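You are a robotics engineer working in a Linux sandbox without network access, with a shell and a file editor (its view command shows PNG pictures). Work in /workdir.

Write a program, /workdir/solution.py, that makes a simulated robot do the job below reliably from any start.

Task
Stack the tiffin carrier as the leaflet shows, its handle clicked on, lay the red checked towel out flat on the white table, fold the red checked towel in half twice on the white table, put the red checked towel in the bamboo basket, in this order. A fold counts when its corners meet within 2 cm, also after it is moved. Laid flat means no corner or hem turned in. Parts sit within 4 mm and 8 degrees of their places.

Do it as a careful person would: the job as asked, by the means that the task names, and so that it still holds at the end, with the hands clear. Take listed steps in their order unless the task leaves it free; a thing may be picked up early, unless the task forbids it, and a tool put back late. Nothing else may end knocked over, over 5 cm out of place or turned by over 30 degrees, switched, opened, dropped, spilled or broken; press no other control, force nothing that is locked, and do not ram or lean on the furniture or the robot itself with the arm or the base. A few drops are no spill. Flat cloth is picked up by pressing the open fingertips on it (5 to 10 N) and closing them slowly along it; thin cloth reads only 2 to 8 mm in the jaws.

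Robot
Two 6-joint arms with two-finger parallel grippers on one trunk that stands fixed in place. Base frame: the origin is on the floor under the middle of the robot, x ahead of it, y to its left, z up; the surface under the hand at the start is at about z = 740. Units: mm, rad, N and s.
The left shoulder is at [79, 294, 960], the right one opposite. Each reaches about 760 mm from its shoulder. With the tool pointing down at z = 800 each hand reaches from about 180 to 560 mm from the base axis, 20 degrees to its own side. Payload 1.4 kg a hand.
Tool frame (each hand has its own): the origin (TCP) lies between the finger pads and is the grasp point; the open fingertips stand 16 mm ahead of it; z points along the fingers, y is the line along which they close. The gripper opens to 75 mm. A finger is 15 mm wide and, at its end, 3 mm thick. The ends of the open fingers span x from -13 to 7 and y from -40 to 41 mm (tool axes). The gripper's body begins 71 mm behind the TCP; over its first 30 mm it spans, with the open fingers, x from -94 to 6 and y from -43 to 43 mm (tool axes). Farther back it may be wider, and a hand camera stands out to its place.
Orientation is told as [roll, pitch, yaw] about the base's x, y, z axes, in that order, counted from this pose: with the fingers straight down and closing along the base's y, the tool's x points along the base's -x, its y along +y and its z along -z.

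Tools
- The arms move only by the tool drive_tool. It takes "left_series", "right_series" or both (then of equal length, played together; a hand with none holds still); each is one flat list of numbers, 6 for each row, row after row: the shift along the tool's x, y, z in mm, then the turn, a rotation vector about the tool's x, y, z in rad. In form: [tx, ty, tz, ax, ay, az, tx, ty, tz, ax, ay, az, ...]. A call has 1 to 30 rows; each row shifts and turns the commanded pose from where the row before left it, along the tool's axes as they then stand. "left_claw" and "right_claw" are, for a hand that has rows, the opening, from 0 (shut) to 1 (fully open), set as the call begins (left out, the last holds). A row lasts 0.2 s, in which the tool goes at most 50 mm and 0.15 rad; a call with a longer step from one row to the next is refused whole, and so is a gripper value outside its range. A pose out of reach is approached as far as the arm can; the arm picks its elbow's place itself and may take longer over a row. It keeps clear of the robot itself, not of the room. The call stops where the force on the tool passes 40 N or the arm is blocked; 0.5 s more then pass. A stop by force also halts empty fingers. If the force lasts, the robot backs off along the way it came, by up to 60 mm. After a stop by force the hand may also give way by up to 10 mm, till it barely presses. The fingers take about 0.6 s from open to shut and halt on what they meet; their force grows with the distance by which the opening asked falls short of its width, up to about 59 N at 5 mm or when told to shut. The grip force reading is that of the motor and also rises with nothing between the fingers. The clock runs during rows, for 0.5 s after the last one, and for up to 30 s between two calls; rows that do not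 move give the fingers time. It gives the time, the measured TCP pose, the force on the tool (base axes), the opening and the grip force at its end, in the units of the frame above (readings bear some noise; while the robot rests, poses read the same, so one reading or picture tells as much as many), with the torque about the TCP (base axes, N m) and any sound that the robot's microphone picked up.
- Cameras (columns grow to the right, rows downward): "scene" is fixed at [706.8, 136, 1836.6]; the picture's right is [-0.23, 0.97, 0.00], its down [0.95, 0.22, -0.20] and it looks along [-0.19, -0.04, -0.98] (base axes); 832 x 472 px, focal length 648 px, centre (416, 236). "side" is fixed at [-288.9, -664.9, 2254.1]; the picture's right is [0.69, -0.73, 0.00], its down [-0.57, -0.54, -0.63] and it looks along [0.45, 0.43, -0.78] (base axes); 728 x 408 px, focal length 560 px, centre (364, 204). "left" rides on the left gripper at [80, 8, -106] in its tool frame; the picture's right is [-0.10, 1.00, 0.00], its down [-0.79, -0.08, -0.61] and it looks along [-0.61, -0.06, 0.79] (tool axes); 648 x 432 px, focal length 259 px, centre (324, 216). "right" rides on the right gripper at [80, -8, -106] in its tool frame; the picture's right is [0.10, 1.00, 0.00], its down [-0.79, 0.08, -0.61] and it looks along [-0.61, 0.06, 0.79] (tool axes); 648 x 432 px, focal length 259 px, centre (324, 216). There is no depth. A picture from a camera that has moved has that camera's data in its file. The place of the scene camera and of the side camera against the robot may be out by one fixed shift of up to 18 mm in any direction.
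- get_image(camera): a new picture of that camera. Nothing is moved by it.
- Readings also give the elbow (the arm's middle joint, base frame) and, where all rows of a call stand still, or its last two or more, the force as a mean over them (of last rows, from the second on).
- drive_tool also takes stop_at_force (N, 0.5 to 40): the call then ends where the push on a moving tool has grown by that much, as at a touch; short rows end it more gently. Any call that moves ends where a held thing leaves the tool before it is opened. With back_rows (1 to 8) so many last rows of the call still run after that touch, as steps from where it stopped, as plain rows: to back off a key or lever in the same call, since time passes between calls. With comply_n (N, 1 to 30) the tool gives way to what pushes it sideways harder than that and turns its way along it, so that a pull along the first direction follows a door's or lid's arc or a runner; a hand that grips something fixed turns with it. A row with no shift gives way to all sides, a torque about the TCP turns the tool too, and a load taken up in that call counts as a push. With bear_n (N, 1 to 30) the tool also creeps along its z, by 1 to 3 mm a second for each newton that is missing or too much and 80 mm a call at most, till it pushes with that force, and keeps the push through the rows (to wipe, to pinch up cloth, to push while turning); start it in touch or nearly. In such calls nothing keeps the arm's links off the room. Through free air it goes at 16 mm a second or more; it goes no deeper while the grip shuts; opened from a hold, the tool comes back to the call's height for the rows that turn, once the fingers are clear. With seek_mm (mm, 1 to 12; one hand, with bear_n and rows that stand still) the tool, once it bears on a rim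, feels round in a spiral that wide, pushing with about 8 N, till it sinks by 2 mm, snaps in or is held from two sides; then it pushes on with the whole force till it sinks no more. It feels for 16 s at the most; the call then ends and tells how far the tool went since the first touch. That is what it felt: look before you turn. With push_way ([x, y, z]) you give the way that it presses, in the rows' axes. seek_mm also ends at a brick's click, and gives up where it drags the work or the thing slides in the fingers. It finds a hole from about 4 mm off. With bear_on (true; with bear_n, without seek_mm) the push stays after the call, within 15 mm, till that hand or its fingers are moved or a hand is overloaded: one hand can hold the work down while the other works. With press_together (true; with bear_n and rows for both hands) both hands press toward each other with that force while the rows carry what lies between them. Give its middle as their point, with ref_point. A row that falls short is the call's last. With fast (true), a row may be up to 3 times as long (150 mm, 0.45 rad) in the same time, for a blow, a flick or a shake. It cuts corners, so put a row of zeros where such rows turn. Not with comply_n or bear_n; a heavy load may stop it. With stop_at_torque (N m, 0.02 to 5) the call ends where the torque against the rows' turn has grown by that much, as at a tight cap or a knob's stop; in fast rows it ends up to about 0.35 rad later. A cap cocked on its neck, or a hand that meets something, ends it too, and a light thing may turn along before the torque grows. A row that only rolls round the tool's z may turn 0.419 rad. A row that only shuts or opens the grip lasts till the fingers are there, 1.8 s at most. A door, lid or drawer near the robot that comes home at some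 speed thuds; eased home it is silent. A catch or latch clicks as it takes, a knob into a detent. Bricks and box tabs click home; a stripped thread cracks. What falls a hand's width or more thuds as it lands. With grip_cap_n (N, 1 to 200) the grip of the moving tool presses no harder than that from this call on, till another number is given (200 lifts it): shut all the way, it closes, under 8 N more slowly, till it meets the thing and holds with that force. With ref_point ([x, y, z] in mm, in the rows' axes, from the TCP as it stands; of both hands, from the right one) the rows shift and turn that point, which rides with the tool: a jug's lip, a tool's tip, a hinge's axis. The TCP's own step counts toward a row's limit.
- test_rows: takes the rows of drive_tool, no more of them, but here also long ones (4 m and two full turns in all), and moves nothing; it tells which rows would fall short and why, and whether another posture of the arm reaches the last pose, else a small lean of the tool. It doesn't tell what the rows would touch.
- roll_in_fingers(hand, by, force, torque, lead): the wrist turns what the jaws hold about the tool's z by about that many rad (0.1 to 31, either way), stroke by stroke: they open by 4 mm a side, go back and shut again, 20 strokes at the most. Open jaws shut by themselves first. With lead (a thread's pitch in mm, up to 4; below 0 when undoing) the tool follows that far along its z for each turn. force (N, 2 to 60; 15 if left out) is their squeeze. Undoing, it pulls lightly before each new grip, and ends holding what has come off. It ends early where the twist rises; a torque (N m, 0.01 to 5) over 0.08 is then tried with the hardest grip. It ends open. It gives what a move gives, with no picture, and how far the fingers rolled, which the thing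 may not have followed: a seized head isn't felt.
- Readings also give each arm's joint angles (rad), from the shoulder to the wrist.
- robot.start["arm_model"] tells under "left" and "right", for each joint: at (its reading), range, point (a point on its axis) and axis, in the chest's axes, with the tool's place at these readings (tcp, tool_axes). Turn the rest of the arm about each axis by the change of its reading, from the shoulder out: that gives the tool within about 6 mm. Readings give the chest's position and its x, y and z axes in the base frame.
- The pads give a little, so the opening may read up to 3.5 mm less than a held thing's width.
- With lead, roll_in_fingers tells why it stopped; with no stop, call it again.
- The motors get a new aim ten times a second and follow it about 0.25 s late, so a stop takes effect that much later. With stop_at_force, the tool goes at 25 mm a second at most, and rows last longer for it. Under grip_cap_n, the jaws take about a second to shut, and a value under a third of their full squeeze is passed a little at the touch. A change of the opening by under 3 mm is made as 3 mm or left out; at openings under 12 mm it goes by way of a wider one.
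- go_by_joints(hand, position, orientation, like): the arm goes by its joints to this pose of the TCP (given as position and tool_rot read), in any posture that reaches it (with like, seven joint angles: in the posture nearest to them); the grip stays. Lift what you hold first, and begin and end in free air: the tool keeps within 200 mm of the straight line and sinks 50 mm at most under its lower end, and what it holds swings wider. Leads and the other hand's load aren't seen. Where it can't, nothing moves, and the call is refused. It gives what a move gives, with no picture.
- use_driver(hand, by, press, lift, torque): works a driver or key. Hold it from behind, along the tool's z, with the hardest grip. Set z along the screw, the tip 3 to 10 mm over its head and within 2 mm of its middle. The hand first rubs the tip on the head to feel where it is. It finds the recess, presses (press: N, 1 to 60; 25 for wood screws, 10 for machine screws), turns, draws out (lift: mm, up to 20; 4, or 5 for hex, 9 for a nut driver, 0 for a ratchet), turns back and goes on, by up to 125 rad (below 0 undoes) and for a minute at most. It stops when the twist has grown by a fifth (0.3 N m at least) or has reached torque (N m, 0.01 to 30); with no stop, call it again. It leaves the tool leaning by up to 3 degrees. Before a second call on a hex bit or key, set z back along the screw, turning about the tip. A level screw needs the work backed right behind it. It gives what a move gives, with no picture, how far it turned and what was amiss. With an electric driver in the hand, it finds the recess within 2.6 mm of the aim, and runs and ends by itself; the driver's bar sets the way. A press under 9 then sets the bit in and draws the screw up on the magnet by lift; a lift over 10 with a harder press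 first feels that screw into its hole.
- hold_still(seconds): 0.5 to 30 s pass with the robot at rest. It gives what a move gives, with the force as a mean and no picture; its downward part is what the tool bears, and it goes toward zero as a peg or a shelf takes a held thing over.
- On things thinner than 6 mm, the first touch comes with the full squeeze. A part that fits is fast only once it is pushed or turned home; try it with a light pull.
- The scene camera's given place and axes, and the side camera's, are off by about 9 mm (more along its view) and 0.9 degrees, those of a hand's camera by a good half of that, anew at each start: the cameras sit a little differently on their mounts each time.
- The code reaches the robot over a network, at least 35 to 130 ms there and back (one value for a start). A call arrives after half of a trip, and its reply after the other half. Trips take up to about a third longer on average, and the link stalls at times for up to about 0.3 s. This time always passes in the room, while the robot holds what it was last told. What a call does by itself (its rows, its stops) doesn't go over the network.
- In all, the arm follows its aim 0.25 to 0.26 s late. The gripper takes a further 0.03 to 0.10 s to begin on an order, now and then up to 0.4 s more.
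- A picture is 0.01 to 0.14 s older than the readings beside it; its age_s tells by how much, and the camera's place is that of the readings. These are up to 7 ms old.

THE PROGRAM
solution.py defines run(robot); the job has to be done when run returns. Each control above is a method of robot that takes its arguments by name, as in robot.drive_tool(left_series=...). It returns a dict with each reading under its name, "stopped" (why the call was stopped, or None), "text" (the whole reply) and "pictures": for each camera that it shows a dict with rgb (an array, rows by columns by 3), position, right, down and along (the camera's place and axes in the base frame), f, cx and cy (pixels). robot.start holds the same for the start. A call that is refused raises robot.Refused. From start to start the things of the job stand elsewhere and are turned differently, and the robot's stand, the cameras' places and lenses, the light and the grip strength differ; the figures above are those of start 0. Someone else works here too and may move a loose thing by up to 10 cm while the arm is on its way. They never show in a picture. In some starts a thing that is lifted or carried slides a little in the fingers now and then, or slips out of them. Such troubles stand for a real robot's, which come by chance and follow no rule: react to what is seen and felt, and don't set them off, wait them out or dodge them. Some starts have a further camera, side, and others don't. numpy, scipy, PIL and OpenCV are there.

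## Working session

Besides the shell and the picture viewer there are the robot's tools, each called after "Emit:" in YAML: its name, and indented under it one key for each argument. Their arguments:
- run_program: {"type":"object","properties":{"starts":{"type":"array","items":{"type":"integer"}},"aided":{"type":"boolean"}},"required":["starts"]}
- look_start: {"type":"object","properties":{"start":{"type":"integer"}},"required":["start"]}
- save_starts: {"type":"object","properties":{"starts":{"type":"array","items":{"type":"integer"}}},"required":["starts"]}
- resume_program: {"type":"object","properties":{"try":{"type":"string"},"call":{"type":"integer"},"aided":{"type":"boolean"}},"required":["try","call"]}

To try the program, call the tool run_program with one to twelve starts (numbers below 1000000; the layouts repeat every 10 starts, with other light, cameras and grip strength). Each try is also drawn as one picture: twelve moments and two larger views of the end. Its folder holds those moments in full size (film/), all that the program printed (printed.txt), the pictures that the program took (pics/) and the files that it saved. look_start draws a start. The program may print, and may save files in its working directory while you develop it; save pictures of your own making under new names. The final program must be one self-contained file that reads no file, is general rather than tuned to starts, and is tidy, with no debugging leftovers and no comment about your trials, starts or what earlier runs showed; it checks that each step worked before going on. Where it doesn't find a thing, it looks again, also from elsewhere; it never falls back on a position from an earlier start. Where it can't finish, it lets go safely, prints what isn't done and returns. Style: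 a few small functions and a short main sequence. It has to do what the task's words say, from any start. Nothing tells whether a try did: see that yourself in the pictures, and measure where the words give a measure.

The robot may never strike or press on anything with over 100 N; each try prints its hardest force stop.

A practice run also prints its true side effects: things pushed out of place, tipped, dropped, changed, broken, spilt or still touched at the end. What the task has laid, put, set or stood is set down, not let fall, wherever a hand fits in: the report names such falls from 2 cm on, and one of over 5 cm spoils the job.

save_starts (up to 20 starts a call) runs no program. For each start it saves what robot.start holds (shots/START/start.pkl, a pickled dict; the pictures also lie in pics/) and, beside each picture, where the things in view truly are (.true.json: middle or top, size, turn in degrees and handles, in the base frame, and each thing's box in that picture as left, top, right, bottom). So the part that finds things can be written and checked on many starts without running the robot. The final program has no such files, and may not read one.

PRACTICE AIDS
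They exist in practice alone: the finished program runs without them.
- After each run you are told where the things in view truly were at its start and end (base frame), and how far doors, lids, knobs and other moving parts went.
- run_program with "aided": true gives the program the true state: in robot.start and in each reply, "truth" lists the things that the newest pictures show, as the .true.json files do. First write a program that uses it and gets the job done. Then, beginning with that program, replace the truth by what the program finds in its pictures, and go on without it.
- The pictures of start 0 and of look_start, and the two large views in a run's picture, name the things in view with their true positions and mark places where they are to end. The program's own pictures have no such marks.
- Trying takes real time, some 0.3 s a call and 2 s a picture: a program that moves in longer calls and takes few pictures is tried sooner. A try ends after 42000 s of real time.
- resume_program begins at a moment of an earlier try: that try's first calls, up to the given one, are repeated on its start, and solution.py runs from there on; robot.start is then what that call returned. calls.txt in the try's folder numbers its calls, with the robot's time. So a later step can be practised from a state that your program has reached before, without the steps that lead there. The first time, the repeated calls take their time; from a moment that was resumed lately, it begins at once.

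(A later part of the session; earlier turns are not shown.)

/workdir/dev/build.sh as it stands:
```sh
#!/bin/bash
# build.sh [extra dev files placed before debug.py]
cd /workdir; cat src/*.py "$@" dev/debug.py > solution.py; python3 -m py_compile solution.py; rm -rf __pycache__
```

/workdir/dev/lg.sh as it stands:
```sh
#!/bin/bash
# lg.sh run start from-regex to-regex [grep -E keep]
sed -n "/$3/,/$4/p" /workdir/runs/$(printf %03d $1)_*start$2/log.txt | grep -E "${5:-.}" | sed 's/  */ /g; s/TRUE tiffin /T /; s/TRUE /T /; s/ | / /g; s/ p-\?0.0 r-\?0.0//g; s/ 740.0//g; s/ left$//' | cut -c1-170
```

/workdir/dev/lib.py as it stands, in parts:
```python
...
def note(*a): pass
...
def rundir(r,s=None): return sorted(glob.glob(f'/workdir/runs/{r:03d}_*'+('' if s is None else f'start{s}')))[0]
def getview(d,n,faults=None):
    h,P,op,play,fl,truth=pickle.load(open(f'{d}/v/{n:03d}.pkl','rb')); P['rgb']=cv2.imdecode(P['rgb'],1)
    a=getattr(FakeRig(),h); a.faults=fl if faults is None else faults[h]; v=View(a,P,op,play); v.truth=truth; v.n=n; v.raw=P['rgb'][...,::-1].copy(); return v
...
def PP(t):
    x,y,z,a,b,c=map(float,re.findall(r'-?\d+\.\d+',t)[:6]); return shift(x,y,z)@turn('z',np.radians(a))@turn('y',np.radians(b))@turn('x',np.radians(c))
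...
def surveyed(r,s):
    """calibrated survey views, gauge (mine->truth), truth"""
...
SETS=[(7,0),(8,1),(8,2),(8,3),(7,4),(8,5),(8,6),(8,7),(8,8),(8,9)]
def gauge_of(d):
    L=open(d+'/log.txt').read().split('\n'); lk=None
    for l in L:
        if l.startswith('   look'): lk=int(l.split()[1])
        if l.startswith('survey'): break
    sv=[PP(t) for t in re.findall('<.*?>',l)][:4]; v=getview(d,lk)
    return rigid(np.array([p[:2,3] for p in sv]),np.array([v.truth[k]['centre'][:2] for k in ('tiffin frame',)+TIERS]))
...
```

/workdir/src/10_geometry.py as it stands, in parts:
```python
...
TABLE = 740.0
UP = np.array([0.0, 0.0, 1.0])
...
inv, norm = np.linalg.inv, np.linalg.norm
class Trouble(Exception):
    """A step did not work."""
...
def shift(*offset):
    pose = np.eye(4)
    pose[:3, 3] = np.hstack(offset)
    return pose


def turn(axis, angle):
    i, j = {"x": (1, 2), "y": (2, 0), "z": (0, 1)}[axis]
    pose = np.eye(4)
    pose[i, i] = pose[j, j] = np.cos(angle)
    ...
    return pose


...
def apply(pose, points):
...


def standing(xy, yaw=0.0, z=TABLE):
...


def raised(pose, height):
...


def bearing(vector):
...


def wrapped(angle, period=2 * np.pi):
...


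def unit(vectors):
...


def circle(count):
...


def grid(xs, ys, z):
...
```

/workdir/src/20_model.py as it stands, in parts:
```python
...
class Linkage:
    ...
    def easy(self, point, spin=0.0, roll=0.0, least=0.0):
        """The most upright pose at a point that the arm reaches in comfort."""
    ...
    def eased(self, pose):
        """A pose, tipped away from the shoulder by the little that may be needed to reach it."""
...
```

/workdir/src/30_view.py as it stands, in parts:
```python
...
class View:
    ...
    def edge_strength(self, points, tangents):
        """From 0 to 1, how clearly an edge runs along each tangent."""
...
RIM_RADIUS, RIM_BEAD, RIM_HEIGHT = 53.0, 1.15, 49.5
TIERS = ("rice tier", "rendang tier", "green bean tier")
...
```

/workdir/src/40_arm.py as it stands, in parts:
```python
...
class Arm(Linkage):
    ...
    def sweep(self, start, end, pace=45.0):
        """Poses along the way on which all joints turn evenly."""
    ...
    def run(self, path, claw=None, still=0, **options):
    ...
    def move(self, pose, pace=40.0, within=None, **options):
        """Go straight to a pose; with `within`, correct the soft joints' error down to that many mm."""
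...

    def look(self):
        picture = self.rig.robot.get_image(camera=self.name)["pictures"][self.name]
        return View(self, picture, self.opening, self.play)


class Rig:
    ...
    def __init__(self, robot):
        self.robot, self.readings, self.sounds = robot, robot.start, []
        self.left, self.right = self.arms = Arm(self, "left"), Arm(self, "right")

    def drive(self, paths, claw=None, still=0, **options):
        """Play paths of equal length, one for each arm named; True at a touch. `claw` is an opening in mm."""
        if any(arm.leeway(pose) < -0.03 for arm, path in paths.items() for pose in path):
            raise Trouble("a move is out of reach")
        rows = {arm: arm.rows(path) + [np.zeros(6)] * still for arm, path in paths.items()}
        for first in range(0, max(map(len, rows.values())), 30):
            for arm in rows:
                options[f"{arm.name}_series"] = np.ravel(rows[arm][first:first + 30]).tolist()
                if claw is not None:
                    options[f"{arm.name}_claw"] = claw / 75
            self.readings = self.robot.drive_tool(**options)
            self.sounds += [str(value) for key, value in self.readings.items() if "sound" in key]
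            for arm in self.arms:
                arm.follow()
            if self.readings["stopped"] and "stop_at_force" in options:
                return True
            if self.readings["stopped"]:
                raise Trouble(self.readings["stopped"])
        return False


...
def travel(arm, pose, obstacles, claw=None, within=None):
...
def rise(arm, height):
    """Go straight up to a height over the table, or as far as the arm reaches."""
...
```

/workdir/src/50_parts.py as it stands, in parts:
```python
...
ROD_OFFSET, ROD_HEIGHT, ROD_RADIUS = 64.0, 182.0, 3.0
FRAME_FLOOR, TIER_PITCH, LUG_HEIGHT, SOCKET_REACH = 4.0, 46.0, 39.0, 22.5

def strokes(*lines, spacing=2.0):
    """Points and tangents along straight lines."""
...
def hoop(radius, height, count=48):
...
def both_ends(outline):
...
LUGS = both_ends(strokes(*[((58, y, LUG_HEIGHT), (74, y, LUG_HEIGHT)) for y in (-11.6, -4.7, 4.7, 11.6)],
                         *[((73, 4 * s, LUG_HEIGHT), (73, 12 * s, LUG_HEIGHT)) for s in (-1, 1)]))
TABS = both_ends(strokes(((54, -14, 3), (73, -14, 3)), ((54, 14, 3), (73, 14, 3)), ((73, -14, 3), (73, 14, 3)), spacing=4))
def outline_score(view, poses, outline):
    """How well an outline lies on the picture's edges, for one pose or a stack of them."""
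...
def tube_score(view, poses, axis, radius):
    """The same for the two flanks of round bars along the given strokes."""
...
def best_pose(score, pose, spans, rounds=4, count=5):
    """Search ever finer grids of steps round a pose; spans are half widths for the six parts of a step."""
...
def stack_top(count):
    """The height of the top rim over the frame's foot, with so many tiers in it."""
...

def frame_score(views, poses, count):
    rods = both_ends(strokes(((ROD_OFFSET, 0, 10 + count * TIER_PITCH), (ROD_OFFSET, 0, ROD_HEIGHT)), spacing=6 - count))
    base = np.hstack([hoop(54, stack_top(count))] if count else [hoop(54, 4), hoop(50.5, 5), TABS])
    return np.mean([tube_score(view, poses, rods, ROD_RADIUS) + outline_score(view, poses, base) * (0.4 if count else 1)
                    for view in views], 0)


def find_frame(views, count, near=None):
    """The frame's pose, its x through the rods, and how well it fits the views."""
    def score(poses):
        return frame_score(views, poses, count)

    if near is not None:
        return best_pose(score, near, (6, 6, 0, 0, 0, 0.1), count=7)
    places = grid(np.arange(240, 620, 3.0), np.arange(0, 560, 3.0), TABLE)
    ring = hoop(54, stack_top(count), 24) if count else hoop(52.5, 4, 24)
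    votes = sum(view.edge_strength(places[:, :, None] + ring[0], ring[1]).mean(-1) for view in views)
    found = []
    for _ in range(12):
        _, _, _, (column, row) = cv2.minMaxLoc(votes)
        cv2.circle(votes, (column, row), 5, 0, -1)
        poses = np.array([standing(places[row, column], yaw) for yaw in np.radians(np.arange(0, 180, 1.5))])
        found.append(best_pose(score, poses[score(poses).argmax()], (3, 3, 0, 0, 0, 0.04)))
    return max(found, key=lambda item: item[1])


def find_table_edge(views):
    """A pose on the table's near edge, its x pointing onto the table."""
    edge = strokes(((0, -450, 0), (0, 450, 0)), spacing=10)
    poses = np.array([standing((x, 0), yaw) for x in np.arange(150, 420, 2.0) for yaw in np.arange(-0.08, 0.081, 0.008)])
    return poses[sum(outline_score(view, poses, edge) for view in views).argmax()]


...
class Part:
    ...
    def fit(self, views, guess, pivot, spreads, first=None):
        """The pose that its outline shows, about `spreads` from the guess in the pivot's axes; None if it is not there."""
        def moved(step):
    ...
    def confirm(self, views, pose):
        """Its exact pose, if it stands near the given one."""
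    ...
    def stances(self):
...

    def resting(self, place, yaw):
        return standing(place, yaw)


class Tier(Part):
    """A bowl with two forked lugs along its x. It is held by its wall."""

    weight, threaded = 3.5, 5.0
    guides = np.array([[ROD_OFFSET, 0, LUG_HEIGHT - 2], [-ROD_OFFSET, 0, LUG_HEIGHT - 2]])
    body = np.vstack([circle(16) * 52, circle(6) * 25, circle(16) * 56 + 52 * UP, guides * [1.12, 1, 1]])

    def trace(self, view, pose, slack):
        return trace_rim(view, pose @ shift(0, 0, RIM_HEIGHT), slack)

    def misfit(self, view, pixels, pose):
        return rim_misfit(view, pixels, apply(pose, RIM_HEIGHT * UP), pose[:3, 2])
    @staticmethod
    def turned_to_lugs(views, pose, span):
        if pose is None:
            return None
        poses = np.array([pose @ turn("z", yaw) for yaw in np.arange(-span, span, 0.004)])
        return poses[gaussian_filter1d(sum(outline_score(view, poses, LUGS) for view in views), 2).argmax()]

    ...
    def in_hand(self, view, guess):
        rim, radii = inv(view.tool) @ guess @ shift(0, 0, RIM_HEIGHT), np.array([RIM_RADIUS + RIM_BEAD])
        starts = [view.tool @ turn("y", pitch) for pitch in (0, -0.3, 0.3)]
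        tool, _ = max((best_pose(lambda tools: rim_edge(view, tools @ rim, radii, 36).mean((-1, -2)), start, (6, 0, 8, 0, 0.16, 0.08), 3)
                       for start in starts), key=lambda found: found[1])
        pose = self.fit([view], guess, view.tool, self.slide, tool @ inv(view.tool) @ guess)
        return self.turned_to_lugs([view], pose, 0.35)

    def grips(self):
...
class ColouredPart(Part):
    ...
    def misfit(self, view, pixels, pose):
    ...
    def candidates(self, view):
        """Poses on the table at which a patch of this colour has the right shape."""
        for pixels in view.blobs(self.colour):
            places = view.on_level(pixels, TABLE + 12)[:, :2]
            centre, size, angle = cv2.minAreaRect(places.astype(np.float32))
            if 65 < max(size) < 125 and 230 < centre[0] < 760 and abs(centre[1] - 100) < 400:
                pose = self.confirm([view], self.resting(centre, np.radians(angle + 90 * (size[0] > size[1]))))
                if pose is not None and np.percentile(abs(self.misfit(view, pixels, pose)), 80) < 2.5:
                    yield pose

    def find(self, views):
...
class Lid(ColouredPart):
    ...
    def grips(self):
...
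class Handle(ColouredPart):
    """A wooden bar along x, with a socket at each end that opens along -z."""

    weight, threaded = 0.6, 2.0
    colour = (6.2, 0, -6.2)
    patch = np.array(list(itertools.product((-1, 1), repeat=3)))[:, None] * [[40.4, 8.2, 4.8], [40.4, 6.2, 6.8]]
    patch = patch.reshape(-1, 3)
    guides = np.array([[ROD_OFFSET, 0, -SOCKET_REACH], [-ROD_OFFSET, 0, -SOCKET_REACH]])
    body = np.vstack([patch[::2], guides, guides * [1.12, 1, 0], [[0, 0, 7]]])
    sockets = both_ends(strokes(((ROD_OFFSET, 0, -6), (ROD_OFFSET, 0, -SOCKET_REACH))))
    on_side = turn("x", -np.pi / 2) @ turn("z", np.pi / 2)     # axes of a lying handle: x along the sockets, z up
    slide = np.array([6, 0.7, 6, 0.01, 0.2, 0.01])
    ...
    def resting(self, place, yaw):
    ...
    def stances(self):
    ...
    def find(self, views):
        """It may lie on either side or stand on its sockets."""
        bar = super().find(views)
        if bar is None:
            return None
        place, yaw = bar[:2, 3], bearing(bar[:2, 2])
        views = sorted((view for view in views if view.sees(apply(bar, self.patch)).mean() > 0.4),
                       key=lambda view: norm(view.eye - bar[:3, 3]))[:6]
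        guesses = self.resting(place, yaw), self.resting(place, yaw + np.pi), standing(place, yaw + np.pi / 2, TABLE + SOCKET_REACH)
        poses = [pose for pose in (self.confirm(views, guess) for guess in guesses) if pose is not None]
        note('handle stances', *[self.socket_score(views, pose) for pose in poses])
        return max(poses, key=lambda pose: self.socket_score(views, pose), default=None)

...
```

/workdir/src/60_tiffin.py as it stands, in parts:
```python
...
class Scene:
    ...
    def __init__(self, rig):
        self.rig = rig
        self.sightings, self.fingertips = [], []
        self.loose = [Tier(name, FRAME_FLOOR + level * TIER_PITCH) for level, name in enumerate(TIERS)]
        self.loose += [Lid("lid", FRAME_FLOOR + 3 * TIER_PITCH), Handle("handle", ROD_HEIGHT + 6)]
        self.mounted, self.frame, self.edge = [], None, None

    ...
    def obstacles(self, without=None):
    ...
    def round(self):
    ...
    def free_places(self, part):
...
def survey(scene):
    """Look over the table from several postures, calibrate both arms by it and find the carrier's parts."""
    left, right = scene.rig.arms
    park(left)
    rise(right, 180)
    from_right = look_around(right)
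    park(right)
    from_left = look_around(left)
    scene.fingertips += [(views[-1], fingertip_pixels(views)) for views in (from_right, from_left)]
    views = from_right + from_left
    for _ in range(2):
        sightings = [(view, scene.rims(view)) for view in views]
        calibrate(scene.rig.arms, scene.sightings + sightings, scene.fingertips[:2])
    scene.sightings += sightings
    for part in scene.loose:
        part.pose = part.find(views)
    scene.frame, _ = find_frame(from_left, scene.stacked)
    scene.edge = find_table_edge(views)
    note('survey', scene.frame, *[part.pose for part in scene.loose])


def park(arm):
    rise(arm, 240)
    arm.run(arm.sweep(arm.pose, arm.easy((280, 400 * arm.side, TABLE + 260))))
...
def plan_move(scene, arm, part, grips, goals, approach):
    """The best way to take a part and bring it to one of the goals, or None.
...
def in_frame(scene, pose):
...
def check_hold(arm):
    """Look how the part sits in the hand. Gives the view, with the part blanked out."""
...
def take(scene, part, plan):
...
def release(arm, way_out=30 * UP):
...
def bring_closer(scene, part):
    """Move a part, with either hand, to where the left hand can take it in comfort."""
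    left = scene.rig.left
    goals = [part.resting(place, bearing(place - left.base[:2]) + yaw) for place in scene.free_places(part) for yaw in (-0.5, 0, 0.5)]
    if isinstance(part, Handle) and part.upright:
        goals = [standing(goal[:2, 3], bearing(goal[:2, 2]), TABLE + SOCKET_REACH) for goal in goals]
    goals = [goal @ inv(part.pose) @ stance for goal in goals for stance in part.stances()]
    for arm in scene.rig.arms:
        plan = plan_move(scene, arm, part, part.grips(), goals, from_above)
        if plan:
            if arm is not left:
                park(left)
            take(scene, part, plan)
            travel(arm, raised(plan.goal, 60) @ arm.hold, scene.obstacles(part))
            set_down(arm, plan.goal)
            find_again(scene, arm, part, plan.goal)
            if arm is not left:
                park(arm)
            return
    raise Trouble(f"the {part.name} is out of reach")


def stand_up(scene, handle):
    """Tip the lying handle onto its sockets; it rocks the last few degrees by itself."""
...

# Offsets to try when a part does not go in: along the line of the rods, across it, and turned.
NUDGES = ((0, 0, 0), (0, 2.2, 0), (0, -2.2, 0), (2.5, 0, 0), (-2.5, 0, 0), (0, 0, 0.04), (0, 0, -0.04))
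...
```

```bash
cd /workdir && ls shots shots/1 shots/1/pics; cat dev/mont.py; cat dev/t17.py dev/t18.py dev/t13.py
```

```text
shots:
0
1
10
11
12
13
14
15
16
17
18
19
2
3
4
5
6
7
8
9

shots/1:
pics
start.pkl

shots/1/pics:
000_left.json
000_left.png
000_left.true.json
000_right.json
000_right.png
000_right.true.json
000_scene.json
000_scene.png
000_scene.true.json
000_side.json
000_side.png
000_side.true.json
import sys, cv2, numpy as np, glob, os
def mont(files, out, cols=2, scale=1.0, rot=False, crop=None):
    ims=[]
    for f in files:
        im=cv2.imread(f) if isinstance(f,str) else f
        if crop: im=im[crop[1]:crop[3],crop[0]:crop[2]]
        if rot: im=im[::-1,::-1]
        im=cv2.resize(im,None,fx=scale,fy=scale,interpolation=cv2.INTER_CUBIC if scale>1 else cv2.INTER_AREA)
        if isinstance(f,str): cv2.putText(im,os.path.basename(f)[:-4],(4,16),0,0.55,(0,255,255),1)
        ims.append(im)
    h=max(i.shape[0] for i in ims); w=max(i.shape[1] for i in ims)
    rows=-(-len(ims)//cols)
    M=np.zeros((rows*h,cols*w,3),np.uint8)
    for k,i in enumerate(ims): M[k//cols*h:k//cols*h+i.shape[0],k%cols*w:k%cols*w+i.shape[1]]=i
    cv2.imwrite(out,M)
if __name__=='__main__':
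    import argparse
    a=argparse.ArgumentParser(); a.add_argument('f',nargs='+'); a.add_argument('-c',type=int,default=2); a.add_argument('-s',type=float,default=1); a.add_argument('-r',action='store_true'); a.add_argument('-o',default='my/a.png'); a.add_argument('-k',type=int,nargs=4)
    a=a.parse_args(); mont(a.f,a.o,a.c,a.s,a.r,a.k)
from lib import *
H=[(s,)+h for r,s in ((9,5),(9,7),(9,9),(7,0),(7,4),(8,6)) for h in held_views(r,s) if 'tier' in h[0] and (s,h[1].n)!=(7,192)]
for z in (41,42,43):
  for w in ((4.7,11.6),(4.5,11.0)):
    LG=both_ends(strokes(*[((58 if abs(y)<6 else 53, y, z), (73, y, z)) for y in (-w[1], -w[0], w[0], w[1])]))
    E=[]
    for s,name,v,prev,g,G in H:
        p=v.tool@inv(g); P=np.array([p@turn('z',a) for a in np.arange(-.08,.08,.004)])
        p=P[gaussian_filter1d(outline_score(v,P,LG),2).argmax()]
        E.append((s,g[1,3],np.degrees(wrapped(bearing((G@p)[:2,0])-np.radians(v.truth[name]['yaw']),np.pi))))
    E=np.array(E); print(z,w,E[:,2].std().round(2),[E[(E[:,1]>a)&(E[:,1]<b),2].mean().round(2) for a,b in ((-60,-46),(-46,0),(0,46),(46,60))],[E[E[:,0]==s,2].mean().round(1) for s in (5,7,9,0,4,6)])
from lib import *
# lug height/width from table-standing views (all survey views, truth yaw)
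S=[]
for r,s in SETS[:8]:
    V,G,T=surveyed(r,s)
    for v in V:
        v.tiers=find_tiers(v)
        for k in v.tiers:
            c=rim_centre(v,v.tiers[k],TABLE+RIM_HEIGHT); S.append((v,standing(c,np.radians(T[k]['yaw'])-bearing(G[:2,0]))))
for z in (36,38,39,40,41,42,43,44):
    print(z,[np.mean([outline_score(v,p,both_ends(strokes(*[((58, y, z), (72, y, z)) for y in (-w[1], -w[0], w[0], w[1])]))) for v,p in S]).round(3) for w in ((4.7,11.6),(4.5,11),(4,11),(5,11))])
from lib import *
import lib
for r,s in SETS:
    V,G,T=surveyed(r,s); sc=Scene(FakeRig()); sc.rig.left.faults=V[-1].arm.faults; sc.rig.right.faults=V[0].arm.faults
    P=lambda n: inv(G)@standing(T[n]['centre'],np.radians(T[n]['yaw']))
    sc.frame=P('tiffin frame'); sc.edge=inv(G)@standing((T['white table']['top'][0]-417,0))
    for p,n in zip(sc.loose,TIERS+('tiffin lid','tiffin handle')): p.pose=P(n)
    h=sc.loose[-1]; h.pose=raised(h.pose,9)@turn('x',np.pi/2)@shift(0,0,7.5)
    print(s,end=' ')
    for part in list(sc.loose):
        t=time.time()
        if part is h:
            tipped = shift(0, -7, 0) @ turn("x", 0.13) @ shift(0, 7, SOCKET_REACH)
            goals = [standing(place, yaw) @ tipped for place in sc.free_places(h) for yaw in np.arange(24) * np.pi / 12]
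            pl=plan_move(sc,sc.rig.left,h,h.socket_grips(),goals,from_above)
            print('stand',pl and (pl.goal[:2,3].round(),sc.rig.left.joints(pl.goal@pl.grip.pose).round(1)),end=' ')
            if pl: h.pose=pl.goal@inv(tipped)@shift(0,0,22.5)
        pl=plan_mount(sc,part)
        print(part.name[:3],pl and round(float(np.arccos(-pl.grip.pose[2,2])),2),'%.0fs'%(time.time()-t),end=' ')
        part.pose=raised(sc.frame,part.seat); sc.loose.remove(part); sc.mounted.append(part)
    print()
```

```bash
cd /workdir && dev/lg.sh 9 9 'depths .7.0,6.4' TROUBLE | head -40; dev/lg.sh 9 9 'depths .8.6,9.7' real | head -40
```

```text
depths [7.0,6.4]
 . 70 l t86 n13 <431.5 282.9 787.4 y-82.6 p-6.3 r-0.5> F [-2.4,1.2,-2.5] op 2.20
 T frame ([375,270,831],-94,0)
 T rice tier ([375,271,779],-94,10)
 . 71 l t86 n1 <431.5 281.0 788.1 y-82.8 p-6.9 r-0.7> F [-2.0,0.3,-3.4] op 2.20
 T rice tier ([375,270,780],-95,9)
 . 72 l t87 n1 <431.9 280.2 789.8 y-82.7 p-7.1 r-0.9> F [1.6,0.7,-3.7] op 2.20
 T rice tier ([375,270,781],-94,9)
 . 73 l t88 n1 <431.9 281.4 790.0 y-82.2 p-7.0 r-0.7> F [1.7,-0.4,-3.5] op 2.20
 . 74 l t90 n5 <433.9 281.2 784.5 y-82.0 p-7.2 r-0.4> F [-0.7,0.1,3.0] op 2.20
 T frame ([376,269,831],-94,0)
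 T rice tier ([376,270,776],-94,9)
seat <0.5 1.2 4.8 y0.4 p-0.1 r0.1>
 . 75 l t91 n1 <433.7 280.9 784.6 y-82.0 p-7.1 r-0.5> F [0.5,1.6,-0.5] op 2.20
 . 76 l t91 n1 <433.5 280.4 785.0 y-82.3 p-6.9 r-0.3> F [1.9,0.6,-1.4] op 2.20
 T rice tier ([377,270,777],-94,9)
 . 77 l t92 n1 <430.7 278.9 787.0 y-82.5 p-6.8 r-0.9> F [1.1,0.0,-5.1] op 2.20
 T frame ([376,268,831],-95,0)
 T rice tier ([374,268,778],-94,9)
 . 78 l t93 n1 <432.9 278.2 791.5 y-82.5 p-7.0 r-0.6> F [-0.3,0.3,-2.7] op 2.20
 T frame ([376,267,831],-94,0)
 T rice tier ([376,268,783],-94,9)
 . 79 l t94 n5 <434.6 278.0 784.7 y-82.5 p-7.0 r-0.3> F [0.2,-0.1,0.0] op 2.20
 T frame ([377,267,831],-94,0)
 T rice tier ([377,268,777],-94,9)
seat <3.2 1.8 4.9 y-0.1 p0.0 r0.2>
 . 80 l t95 n1 <434.1 279.9 784.7 y-82.4 p-7.3 r-0.2> F [2.5,-1.4,0.5] op 2.20
 T rice tier ([377,268,776],-94,8)
 . 81 l t96 n1 <431.9 283.9 785.2 y-82.6 p-7.4 r-0.6> F [-0.3,-1.3,-3.5] op 2.20
 T frame ([377,269,831],-94,0)
 T rice tier ([376,272,777],-94,8)
 . 82 l t97 n1 <431.8 284.6 789.6 y-82.3 p-7.2 r-0.9> F [-0.4,-0.7,-3.8] op 2.20
 T rice tier ([376,273,781],-94,8)
 . 83 l t98 n1 <433.2 284.5 790.8 y-82.2 p-7.1 r-0.5> F [0.9,0.4,-3.0] op 2.20
 T rice tier ([377,273,782],-94,8)
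 . 84 l t99 n5 <434.9 283.7 784.5 y-82.3 p-7.2 r-0.0> F [-1.5,0.2,2.1] op 2.20
 T rice tier ([378,273,776],-94,8)
seat <-2.2 2.3 4.4 y0.1 p-0.1 r0.5>
 . 85 l t100 n1 <433.6 282.5 784.5 y-82.4 p-7.1 r-1.0> F [-3.2,-0.2,-4.1] op 2.20
 T rice tier ([377,271,776],-94,9)
depths [8.6,9.7]
 . 383 l t466 n15 <378.8 277.1 918.7 y-98.1 p-0.1 r0.8> F [0.6,-3.1,12.6] op 17.20 bear_n=12 push_way=[0.006703571463507205, -0.003067403343880714, 0.9999728262139725]
 !! 383 {'heard': 'snap'}
 T rice tier ([372,270,770],-98,0)
 T green bean tier ([372,271,862],-97,0)
 T handle ([373,270,923],82,1)
pressed <-1.0 -0.9 4.5 y0.7 p-0.2 r0.8> ()
 look 384
 . 385 l t469 n15 <377.0 277.6 914.9 y-98.1 p0.4 r2.2> F [-1.0,-3.8,27.6] op 17.60 bear_n=30 push_way=[0.006703571463507205, -0.003067403343880714, 0.9999728262139725]
 T frame ([373,270,831],-98,0)
 T lid ([373,271,895],-121,0)
pressed <-1.1 -3.0 0.6 y0.7 p0.3 r2.3> ()
 look 386
 . 387 l t470 n1 <378.6 277.2 917.8 y-98.1 p0.4 r2.7> F [-1.4,-2.8,23.3] op 17.60
 . 388 l t471 n1 <378.6 277.2 918.0 y-98.1 p0.4 r2.7> F [-2.4,-2.5,19.8] op 17.60
 T rice tier ([372,271,770],-98,0)
 . 389 l t472 n1 <378.7 277.2 918.4 y-98.1 p0.4 r2.4> F [-2.9,-2.3,13.5] op 17.60
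 T green bean tier ([372,271,862],-98,0)
 . 390 l t472 n1 <378.9 277.1 918.5 y-98.1 p0.5 r2.0> F [-3.2,-1.5,9.0] op 17.60
 T handle ([373,270,923],82,0)
 . 391 l t473 n1 <378.9 276.7 918.9 y-98.3 p0.3 r1.1> F [-1.6,-1.9,2.4] op 17.40
 . 392 l t474 n1 <378.4 276.9 919.1 y-98.4 p0.2 r0.7> F [-4.3,-0.3,-1.4] op 17.40
 T handle ([373,270,923],81,0)
 . 393 l t475 n3 <380.2 276.8 918.1 y-98.7 p0.2 r0.4> F [-0.4,-0.2,0.3] op 29.30
 . 394 l t476 n3 <380.1 277.6 944.6 y-98.8 p0.4 r-0.3> F [0.1,0.3,-1.7] op 29.30
 . 395 l t477 n1 <380.9 277.4 948.7 y-98.8 p0.3 r0.5> F [3.3,-1.6,0.7] op 29.30
 . 396 l t478 n1 <380.3 277.8 967.9 y-98.8 p0.3 r0.5> F [-2.7,0.3,-1.7] op 29.30
 . 397 l t479 n4 <372.5 289.2 977.3 y-71.7 p-0.4 r0.3> F [-1.5,0.0,-0.8] op 29.30
 look 398
 . 399 l t482 n9 <358.3 270.4 973.8 y-5.7 p-2.4 r-0.1> F [2.9,-0.3,0.7] op 29.30
 look 400
 . 401 l t484 n9 <372.3 253.2 972.8 y60.8 p-0.2 r-0.3> F [4.4,-0.8,1.6] op 29.30
 look 402
inspect <379.5 273.4 y78.1> <-3.1 1.7 1.3 y-176.0 p1.2 r-3.5>
NOT SEATED
real 652.60
```

```bash
cd /workdir && python3 - <<'E'
import re
p='src/50_parts.py'; s=open(p).read()
s=s.replace("4.0, 46.0, 39.0, 22.5","4.0, 46.0, 42.0, 22.5")
a=s.index("LUGS = "); b=s.index("TABS = ")
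s=s[:a]+"LUGS = both_ends(strokes(*[((x, y, LUG_HEIGHT), (73, y, LUG_HEIGHT)) for x, y in ((53, -11), (58, -4.5), (58, 4.5), (53, 11))]))\n"+s[b:]
a=s.index("def frame_score"); b=s.index("def find_table_edge")
s=s[:a]+'''def frame_score(views, poses, count):
    rods = both_ends(strokes(((ROD_OFFSET, 0, 10 + count * TIER_PITCH), (ROD_OFFSET, 0, ROD_HEIGHT)), spacing=6 - count))
    lugs = LUGS + [[(stack_top(count) - RIM_HEIGHT) * UP], [0 * UP]]
    base = np.hstack([hoop(54, stack_top(count)), lugs] if count else [hoop(54, 4), hoop(50.5, 5), TABS])
    return np.mean([tube_score(view, poses, rods, ROD_RADIUS) + outline_score(view, poses, base) for view in views], 0)


def frame_near(views, count, guess, span):
    """The frame's pose, its x through the rods, close to a guess but turned by up to `span`; and how well it fits."""
    def score(poses):
        return frame_score(views, poses, count) * np.exp(-((poses - guess)[..., :2, 3] ** 2).sum(-1) / 60)

    poses = np.array([guess @ turn("z", yaw) for yaw in np.arange(-span, span, 0.02)])
    return best_pose(score, poses[score(poses).argmax()], (3, 3, 0, 0, 0, 0.04))


def find_frame(views, count):
    """Search the table for the frame with so many tiers in it."""
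    places = grid(np.arange(240, 620, 2.5), np.arange(0, 560, 2.5), TABLE)
    ring = hoop(54, stack_top(count), 24) if count else hoop(52.5, 4, 24)
    votes = sum(view.edge_strength(places[:, :, None] + ring[0], ring[1]).mean(-1) for view in views)
    found = []
    for _ in range(12):
        _, _, _, (column, row) = cv2.minMaxLoc(votes)
        cv2.circle(votes, (column, row), 6, 0, -1)
        found.append(frame_near(views, count, standing(places[row, column]), np.pi / 2))
    return frame_near(views, count, max(found, key=lambda item: item[1])[0], 0.04)


'''+s[b:]
s=s.replace('''        return poses[gaussian_filter1d(sum(outline_score(view, poses, LUGS) for view in views), 2).argmax()]''',
'''        scores = gaussian_filter1d(sum(outline_score(view, poses, LUGS) for view in views), 2)
        return poses[(scores * (1 + trust * np.exp(-(yaws / 0.06) ** 2))).argmax()]''')
s=s.replace("def turned_to_lugs(views, pose, span):","def turned_to_lugs(views, pose, span, trust=0.0):")
s=s.replace('''        poses = np.array([pose @ turn("z", yaw) for yaw in np.arange(-span, span, 0.004)])''','''        yaws = np.arange(-span, span, 0.004)
        poses = np.array([pose @ turn("z", yaw) for yaw in yaws])''')
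s=s.replace("self.turned_to_lugs([view], pose, 0.35)","self.turned_to_lugs([view], pose, 0.35, trust=0.5)")
s=s.replace("weight, threaded = 3.5, 5.0","weight = 3.5").replace("weight, threaded = 0.6, 2.0","weight = 0.6")
s=s.replace('''                pose = self.confirm([view], self.resting(centre, np.radians(angle + 90 * (size[0] > size[1]))))
                if pose is not None and np.percentile(abs(self.misfit(view, pixels, pose)), 80) < 2.5:
                    yield pose
''','''                for guess in self.rests(centre, np.radians(angle + 90 * (size[0] > size[1])))[:2]:
                    pose = self.confirm([view], guess)
                    if pose is not None and np.percentile(abs(self.misfit(view, pixels, pose)), 80) < 2.5:
                        yield pose
                        break
''')
s=s.replace('''    def resting(self, place, yaw):
        return standing(place, yaw)
''','''    def rests(self, place, yaw):
        """The poses in which it can rest on the table at a place."""
        return [standing(place, yaw)]
''')
s=s.replace('''    def resting(self, place, yaw):
        return standing(place, yaw, TABLE + 9) @ inv(self.on_side)
''','''    def rests(self, place, yaw):
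        lying = [standing(place, yaw + half, TABLE + 9) @ inv(self.on_side) for half in self.yaws]
        return [lying[0], standing(place, yaw + np.pi / 2, TABLE + SOCKET_REACH), lying[1]]
''')
s=s.replace('''        place, yaw = bar[:2, 3], bearing(bar[:2, 2])
''','')
s=s.replace('''        guesses = self.resting(place, yaw), self.resting(place, yaw + np.pi), standing(place, yaw + np.pi / 2, TABLE + SOCKET_REACH)
''','''        guesses = self.rests(bar[:2, 3], bearing(bar[:2, 0]) + np.pi / 2)
''')
open(p,'w').write(s)

p='src/40_arm.py'; s=open(p).read()
s=s.replace('self.robot, self.readings, self.sounds = robot, robot.start, []','self.robot, self.readings = robot, robot.start')
s=s.replace('''            self.sounds += [str(value) for key, value in self.readings.items() if "sound" in key]\n''','')
s=s.replace('''    def look(self):''','''    def press(self, force, still=12):
        """Push straight down with this force; gives what is heard."""
        self.run([], still=still, bear_n=force, push_way=(-self.pose[2, :3]).tolist())
        return str(self.rig.readings.get("heard"))

    def look(self):''')
open(p,'w').write(s)

p='src/60_tiffin.py'; s=open(p).read()
s=s.replace('Handle("handle", ROD_HEIGHT + 6)','Handle("handle", ROD_HEIGHT + 8.5)')
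a=s.index("    goals = [part.resting("); b=s.index("    for arm in scene.rig.arms:\n        plan = plan_move")
s=s[:a]+'''    centred = shift(-part.pose[:2, 3], -TABLE) @ part.pose
    yaw = bearing(part.pose[:2, 2] if part.pose[2, 2] < 0.7 else part.pose[:2, 0])
    goals = [standing(place, bearing(place - left.base[:2]) - yaw + extra) @ centred @ inv(part.pose) @ stance
             for place in scene.free_places(part) for extra in (-0.5, 0, 0.5) for stance in part.stances()]
'''+s[b:]
a=s.index("# Offsets to try when")
s=s[:a]+'''# Offsets to try when a part's first guide catches on its rod: along the line of the rods, across it, and turned.
NUDGES = ((0, 0, 0), (-2.5, 0, 0), (-1.5, 2, 0.02), (-1.5, -2, -0.02), (2, 0, 0), (0, 3, 0), (0, -3, 0), (-2, 3, 0.05), (-2, -3, -0.05))


def over_frame(arm, seat, hold, part):
    """The tool's poses beside the frame, where the camera sees it, above the rods, and on the way down."""
    over = raised(seat, ROD_HEIGHT + 16 - part.seat - part.body[:, 2].min()) @ hold
    aside = (seat - over)[:2, 3] if isinstance(part, Tier) else over[:2, 1] * np.sign(over[0, 1] - over[1, 1])
    beside = shift(115 * unit(aside), 0) @ over
    return [arm.eased(beside), arm.eased(over), raised(over, -10 - 30 * isinstance(part, Tier)), raised(seat, 25) @ hold, seat @ hold]


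def check_frame(scene, view):
    """Make sure that the frame has not been moved."""
    if scene.mounted:
        top = scene.mounted[-1]
        seen = top.confirm([view], top.pose)
        note('frame', top.pose, seen)
        there = seen is not None and norm((seen - top.pose)[:3, 3]) < 5
    else:
        _, score = best_pose(lambda poses: frame_score([view], poses, 0), scene.frame, (4, 4, 0, 0, 0, 0), count=7)
        note('frame', score, find_frame([view], 0))
        there = score > 0.7 * find_frame([view], 0)[1]
    if not there:
        raise Trouble("the frame is not where it was")


def thread(arm, part, seat):
    """Lower a part until both of its guides are on the rods. Gives the seat as it proved to be."""
    entry, caught = ROD_HEIGHT - part.guides[0, 2] - part.seat, 0
    for x, y, yaw in NUDGES:
        aim = seat @ shift(x * caught, y, 0) @ turn("z", yaw * caught)
        check_hold(arm)
        arm.move(arm.eased(raised(aim, entry + 8) @ arm.hold), pace=20, within=0.7)
        arm.move(raised(aim, entry - 18) @ arm.hold, pace=4)
        check_hold(arm)
        depths = TABLE + ROD_HEIGHT - apply(arm.pose @ inv(arm.hold), part.guides)[:, 2]
        note('depths', depths)
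        if depths.min() > 5:
            return aim
        caught = caught or np.sign(depths[1] - depths[0])
        arm.move(raised(arm.pose, 24), pace=8)
    raise Trouble(f"the {part.name} does not go onto the rods")


def lower_onto_seat(arm, part, seat):
    for x, y in ((0, 0), (0, 0), (2, 0), (-2, 0), (0, 2), (0, -2)):
        aim = seat @ shift(x, y, 0)
        arm.move(raised(aim, 12) @ arm.hold, pace=10, within=1.2)
        arm.move(raised(aim, -8) @ arm.hold, pace=4)
        if isinstance(part, Tier):
            check_hold(arm)
        heights = (apply(inv(seat) @ arm.pose @ inv(arm.hold), part.body) - part.body)[:, 2]
        note('seat', inv(seat) @ arm.pose @ inv(arm.hold))
        if heights.mean() < 2.2 and heights.max() < 5:
            return


def click_on(arm):
    for force in (12, 21, 30):
        if "snap" in arm.press(force):
            break
    arm.press(1)


def plan_mount(scene, part):
    arm = scene.rig.left
    seats = [raised(scene.frame, part.seat) @ turn("z", yaw) for yaw in part.yaws]
    return plan_move(scene, arm, part, part.grips(), seats, lambda seat, hold: over_frame(arm, seat, hold, part))


def put_on(scene, part):
    arm = scene.rig.left
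    for _ in range(3):
        if isinstance(part, Handle) and not part.upright:
            stand_up(scene, part)
    plan = plan_mount(scene, part)
    if not plan:
        bring_closer(scene, part)
        plan = plan_mount(scene, part)
    if not plan:
        raise Trouble(f"there is no way to put the {part.name} on")
    take(scene, part, plan)
    seat = plan.goal
    if not in_frame(scene, plan.start):
        travel(arm, over_frame(arm, seat, arm.hold, part)[0], scene.obstacles(part))
        check_frame(scene, check_hold(arm))
        arm.move(over_frame(arm, seat, arm.hold, part)[1], pace=25, within=3)
    if not isinstance(part, Lid):
        seat = thread(arm, part, seat)
    if isinstance(part, Handle):
        click_on(arm)
    else:
        lower_onto_seat(arm, part, seat)
    release(arm)
    part.pose = seat


def is_seated(scene, part):
    """Look at the carrier from three sides: is the part in its place, and where is the frame now?"""
    arm, views = scene.rig.left, []
    seat = raised(scene.frame, part.seat)
    away = bearing(seat[:3, 3] - arm.base)
    across = np.clip(wrapped(bearing(seat[:2, 1]) - away, np.pi), -1.1, 1.1)
    rise(arm, 240)
    for spin in across + np.array([0.7, 0, -0.7]) * np.sign(arm.angles[5] - across):
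        point = apply(standing(seat[:2, 3], away + spin), [-70, 0, 245])
        arm.run(arm.sweep(arm.pose, arm.easy(point, spin)), claw=75)
        views.append(arm.look())
    part.pose = part.fit(views, seat, seat, np.array([6, 6, 6, 0.1, 0.1, 0.1]))
    if part.pose is None:
        raise Trouble(f"the {part.name} is not in sight")
    count = scene.stacked + isinstance(part, Tier)
    scene.frame, _ = frame_near(views, count, standing(part.pose[:2, 3], bearing(seat[:2, 0])), 0.35)
    error = inv(raised(scene.frame, part.seat)) @ part.pose
    note('inspect', scene.frame, error)
    return norm(error[:2, 3]) < 4 and abs(apply(error, part.body) - part.body)[:, 2].max() < 3.5


def mount(scene, part):
    """Put the next part on the carrier, and again if it does not sit well."""
    for _ in range(4):
        if (part.pose is None or in_frame(scene, part.pose)) and is_seated(scene, part):
            scene.loose.remove(part)
            scene.mounted.append(part)
            return
        put_on(scene, part)
    raise Trouble(f"the {part.name} does not sit in its place")


'''
open(p,'w').write(s)
E
cat > dev/t19.py <<'E'
from lib import *
# frame finder: survey sets and stacked surveys / inspect views
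def err(G,p,T):
    q=G@p; return np.r_[q[:2,3]-T['tiffin frame']['centre'][:2],np.degrees(wrapped(bearing(q[:2,0])-np.radians(T['tiffin frame']['yaw']),np.pi))].round(1)
for r,s in SETS:
    V,G,T=surveyed(r,s); t=time.time(); p,sc=find_frame(V[5:],0); print(s,err(G,p,T),'%.2f %.0fs'%(sc,time.time()-t),end=' | ')
print()
for s in (5,7,9):
    d=rundir(9,s); G=gauge_of(d); L=[]; k=0
    for l in open(d+'/log.txt'):
        if l.startswith('   look'): L.append(int(l.split()[1]))
        if l.startswith('inspect'):
            k=min(k+1,3); V=[getview(d,n) for n in L[-3:]]; a,b=[PP(t) for t in re.findall('<.*?>',l)]
            p,sc=frame_near(V,k,standing((a@b)[:2,3],bearing(a[:2,0])),.35); print(s,'ins',k,err(G,p,V[-1].truth),'%.2f'%sc)
        if l.startswith('survey') and k:
            V=[getview(d,n) for n in L[-7:]]; p,sc=find_frame(V,k); print(s,'sur',k,err(G,p,V[-1].truth),'%.2f'%sc)
E
cd dev && python3 t19.py
```

```text
0 [-0.1 -0.7 -0.2] 0.55 2s | 1 [-0.6 -0.5 -0.1] 0.60 2s | 2 [ 0.5  0.3 -0.5] 0.56 2s | 3 [-0.2 -1.1 -0.3] 0.57 2s | 4 [ 0.2 -0.  -0.4] 0.43 2s | 5 [ 0.3 -0.4 -0.3] 0.52 2s | 6 [-0.3  0.1 -0.6] 0.44 2s | 7 [ 0.5 -0.1  0.1] 0.54 2s | 8 [1.5 1.1 0. ] 0.48 2s | 9 [ 0.3 -0.8 -0.4] 0.60 2s | 
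5 ins 1 [ 1.5 -0.7  0.3] 0.60
5 ins 2 [ 1.1 -0.9  0.2] 0.73
5 ins 3 [ 0.2 -0.6 -0.6] 0.61
5 sur 3 [ 0.8 -1.1 -0.4] 0.37
5 sur 3 [ 1.8 -0.9 -0.1] 0.36
7 ins 1 [-1.4 -0.4 -0. ] 0.86
7 ins 2 [-0.3 -0.2 -0.4] 0.96
7 ins 3 [-1.6  0.8  0.3] 0.86
7 sur 3 [-1.2  0.3 -0.2] 0.43
7 sur 3 [-1.   0.6 -0.3] 0.42
9 ins 1 [-0.2 -1.1  0.1] 0.95
9 ins 2 [ 0.6 -1.2 -0.9] 0.90
9 ins 3 [-0.8 -0.4  0.3] 0.77
9 ins 3 [-0.5 -0.1  0.6] 0.74
9 sur 3 [ 1.8  1.5 -4. ] 0.35
9 ins 3 [-0.6 -0.5  0.5] 0.46
```

```bash
cd /workdir && python3 - <<'E'
p='src/60_tiffin.py'; s=open(p).read()
s=s.replace('''    scene.edge = find_table_edge(views)
''','''    scene.edge = find_table_edge(views)
    for part in scene.mounted:
        part.pose = raised(scene.frame, part.seat)
    if scene.mounted and scene.loose:
        is_seated(scene, scene.mounted[-1])
''')
s=s.replace("count = scene.stacked + isinstance(part, Tier)","count = min(1 + (scene.mounted + scene.loose).index(part), len(TIERS))")
open(p,'w').write(s)
E
dev/build.sh; cd dev; python3 t13.py | cut -c1-200
```

```text
0 ric 0.15 0s ren 0.15 0s gre 0.3 0s lid 0.9 0s stand (array([425.,  20.]), array([-1. ,  1. ,  1.6,  0.7,  0.7, -1.3])) han 0.0 0s 
1 ric 0.15 0s ren 0.15 0s gre 0.45 0s lid 0.8 0s stand (array([422.,  59.]), array([-1. ,  0.9,  1.8,  0.6,  0.7, -1.3])) han 0.0 0s 
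2 ric 0.15 0s ren 0.22 0s gre 0.45 0s lid 0.8 0s stand (array([420.,  22.]), array([-1. ,  1. ,  1.6,  0.7,  0.7, -1.3])) han 0.0 0s 
3 ric 0.15 0s ren 0.15 0s gre 0.45 0s lid 0.8 0s stand (array([438.,  60.]), array([-0.9,  0.9,  1.8,  0.6,  0.7, -1.4])) han 0.0 0s 
4 ric 0.15 0s ren 0.22 0s gre 0.3 0s lid 0.5 0s stand (array([425.,  61.]), array([-1. ,  0.9,  1.8,  0.6,  0.7, -1.4])) han 0.0 0s 
5 ric 0.15 0s ren 0.3 0s gre 0.45 0s lid 0.7 0s stand (array([410.,  97.]), array([-0.9,  0.8,  2. ,  0.4,  0.7, -1.4])) han 0.0 0s 
6 ric 0.15 0s ren 0.15 0s gre 0.15 0s lid 0.2 0s stand (array([433.,  68.]), array([-0.9,  0.9,  1.9,  0.5,  0.7, -1.4])) han 0.0 0s 
7 ric 0.15 0s ren 0.22 0s gre 0.45 0s lid 0.7 0s stand (array([420.,  13.]), array([-1. ,  1. ,  1.6,  0.7,  0.7, -1.3])) han 0.2 0s 
8 ric 0.15 0s ren 0.22 0s gre 0.45 0s lid 0.6 0s stand (array([417., 101.]), array([-0.9,  0.8,  2. ,  0.4,  0.7, -1.4])) han 0.0 0s 
9 ric 0.15 0s ren 0.15 0s gre 0.45 0s lid 0.9 0s stand (array([427.,  23.]), array([-1. ,  1. ,  1.6,  0.7,  0.7, -1.3])) han 0.0 0s 
```

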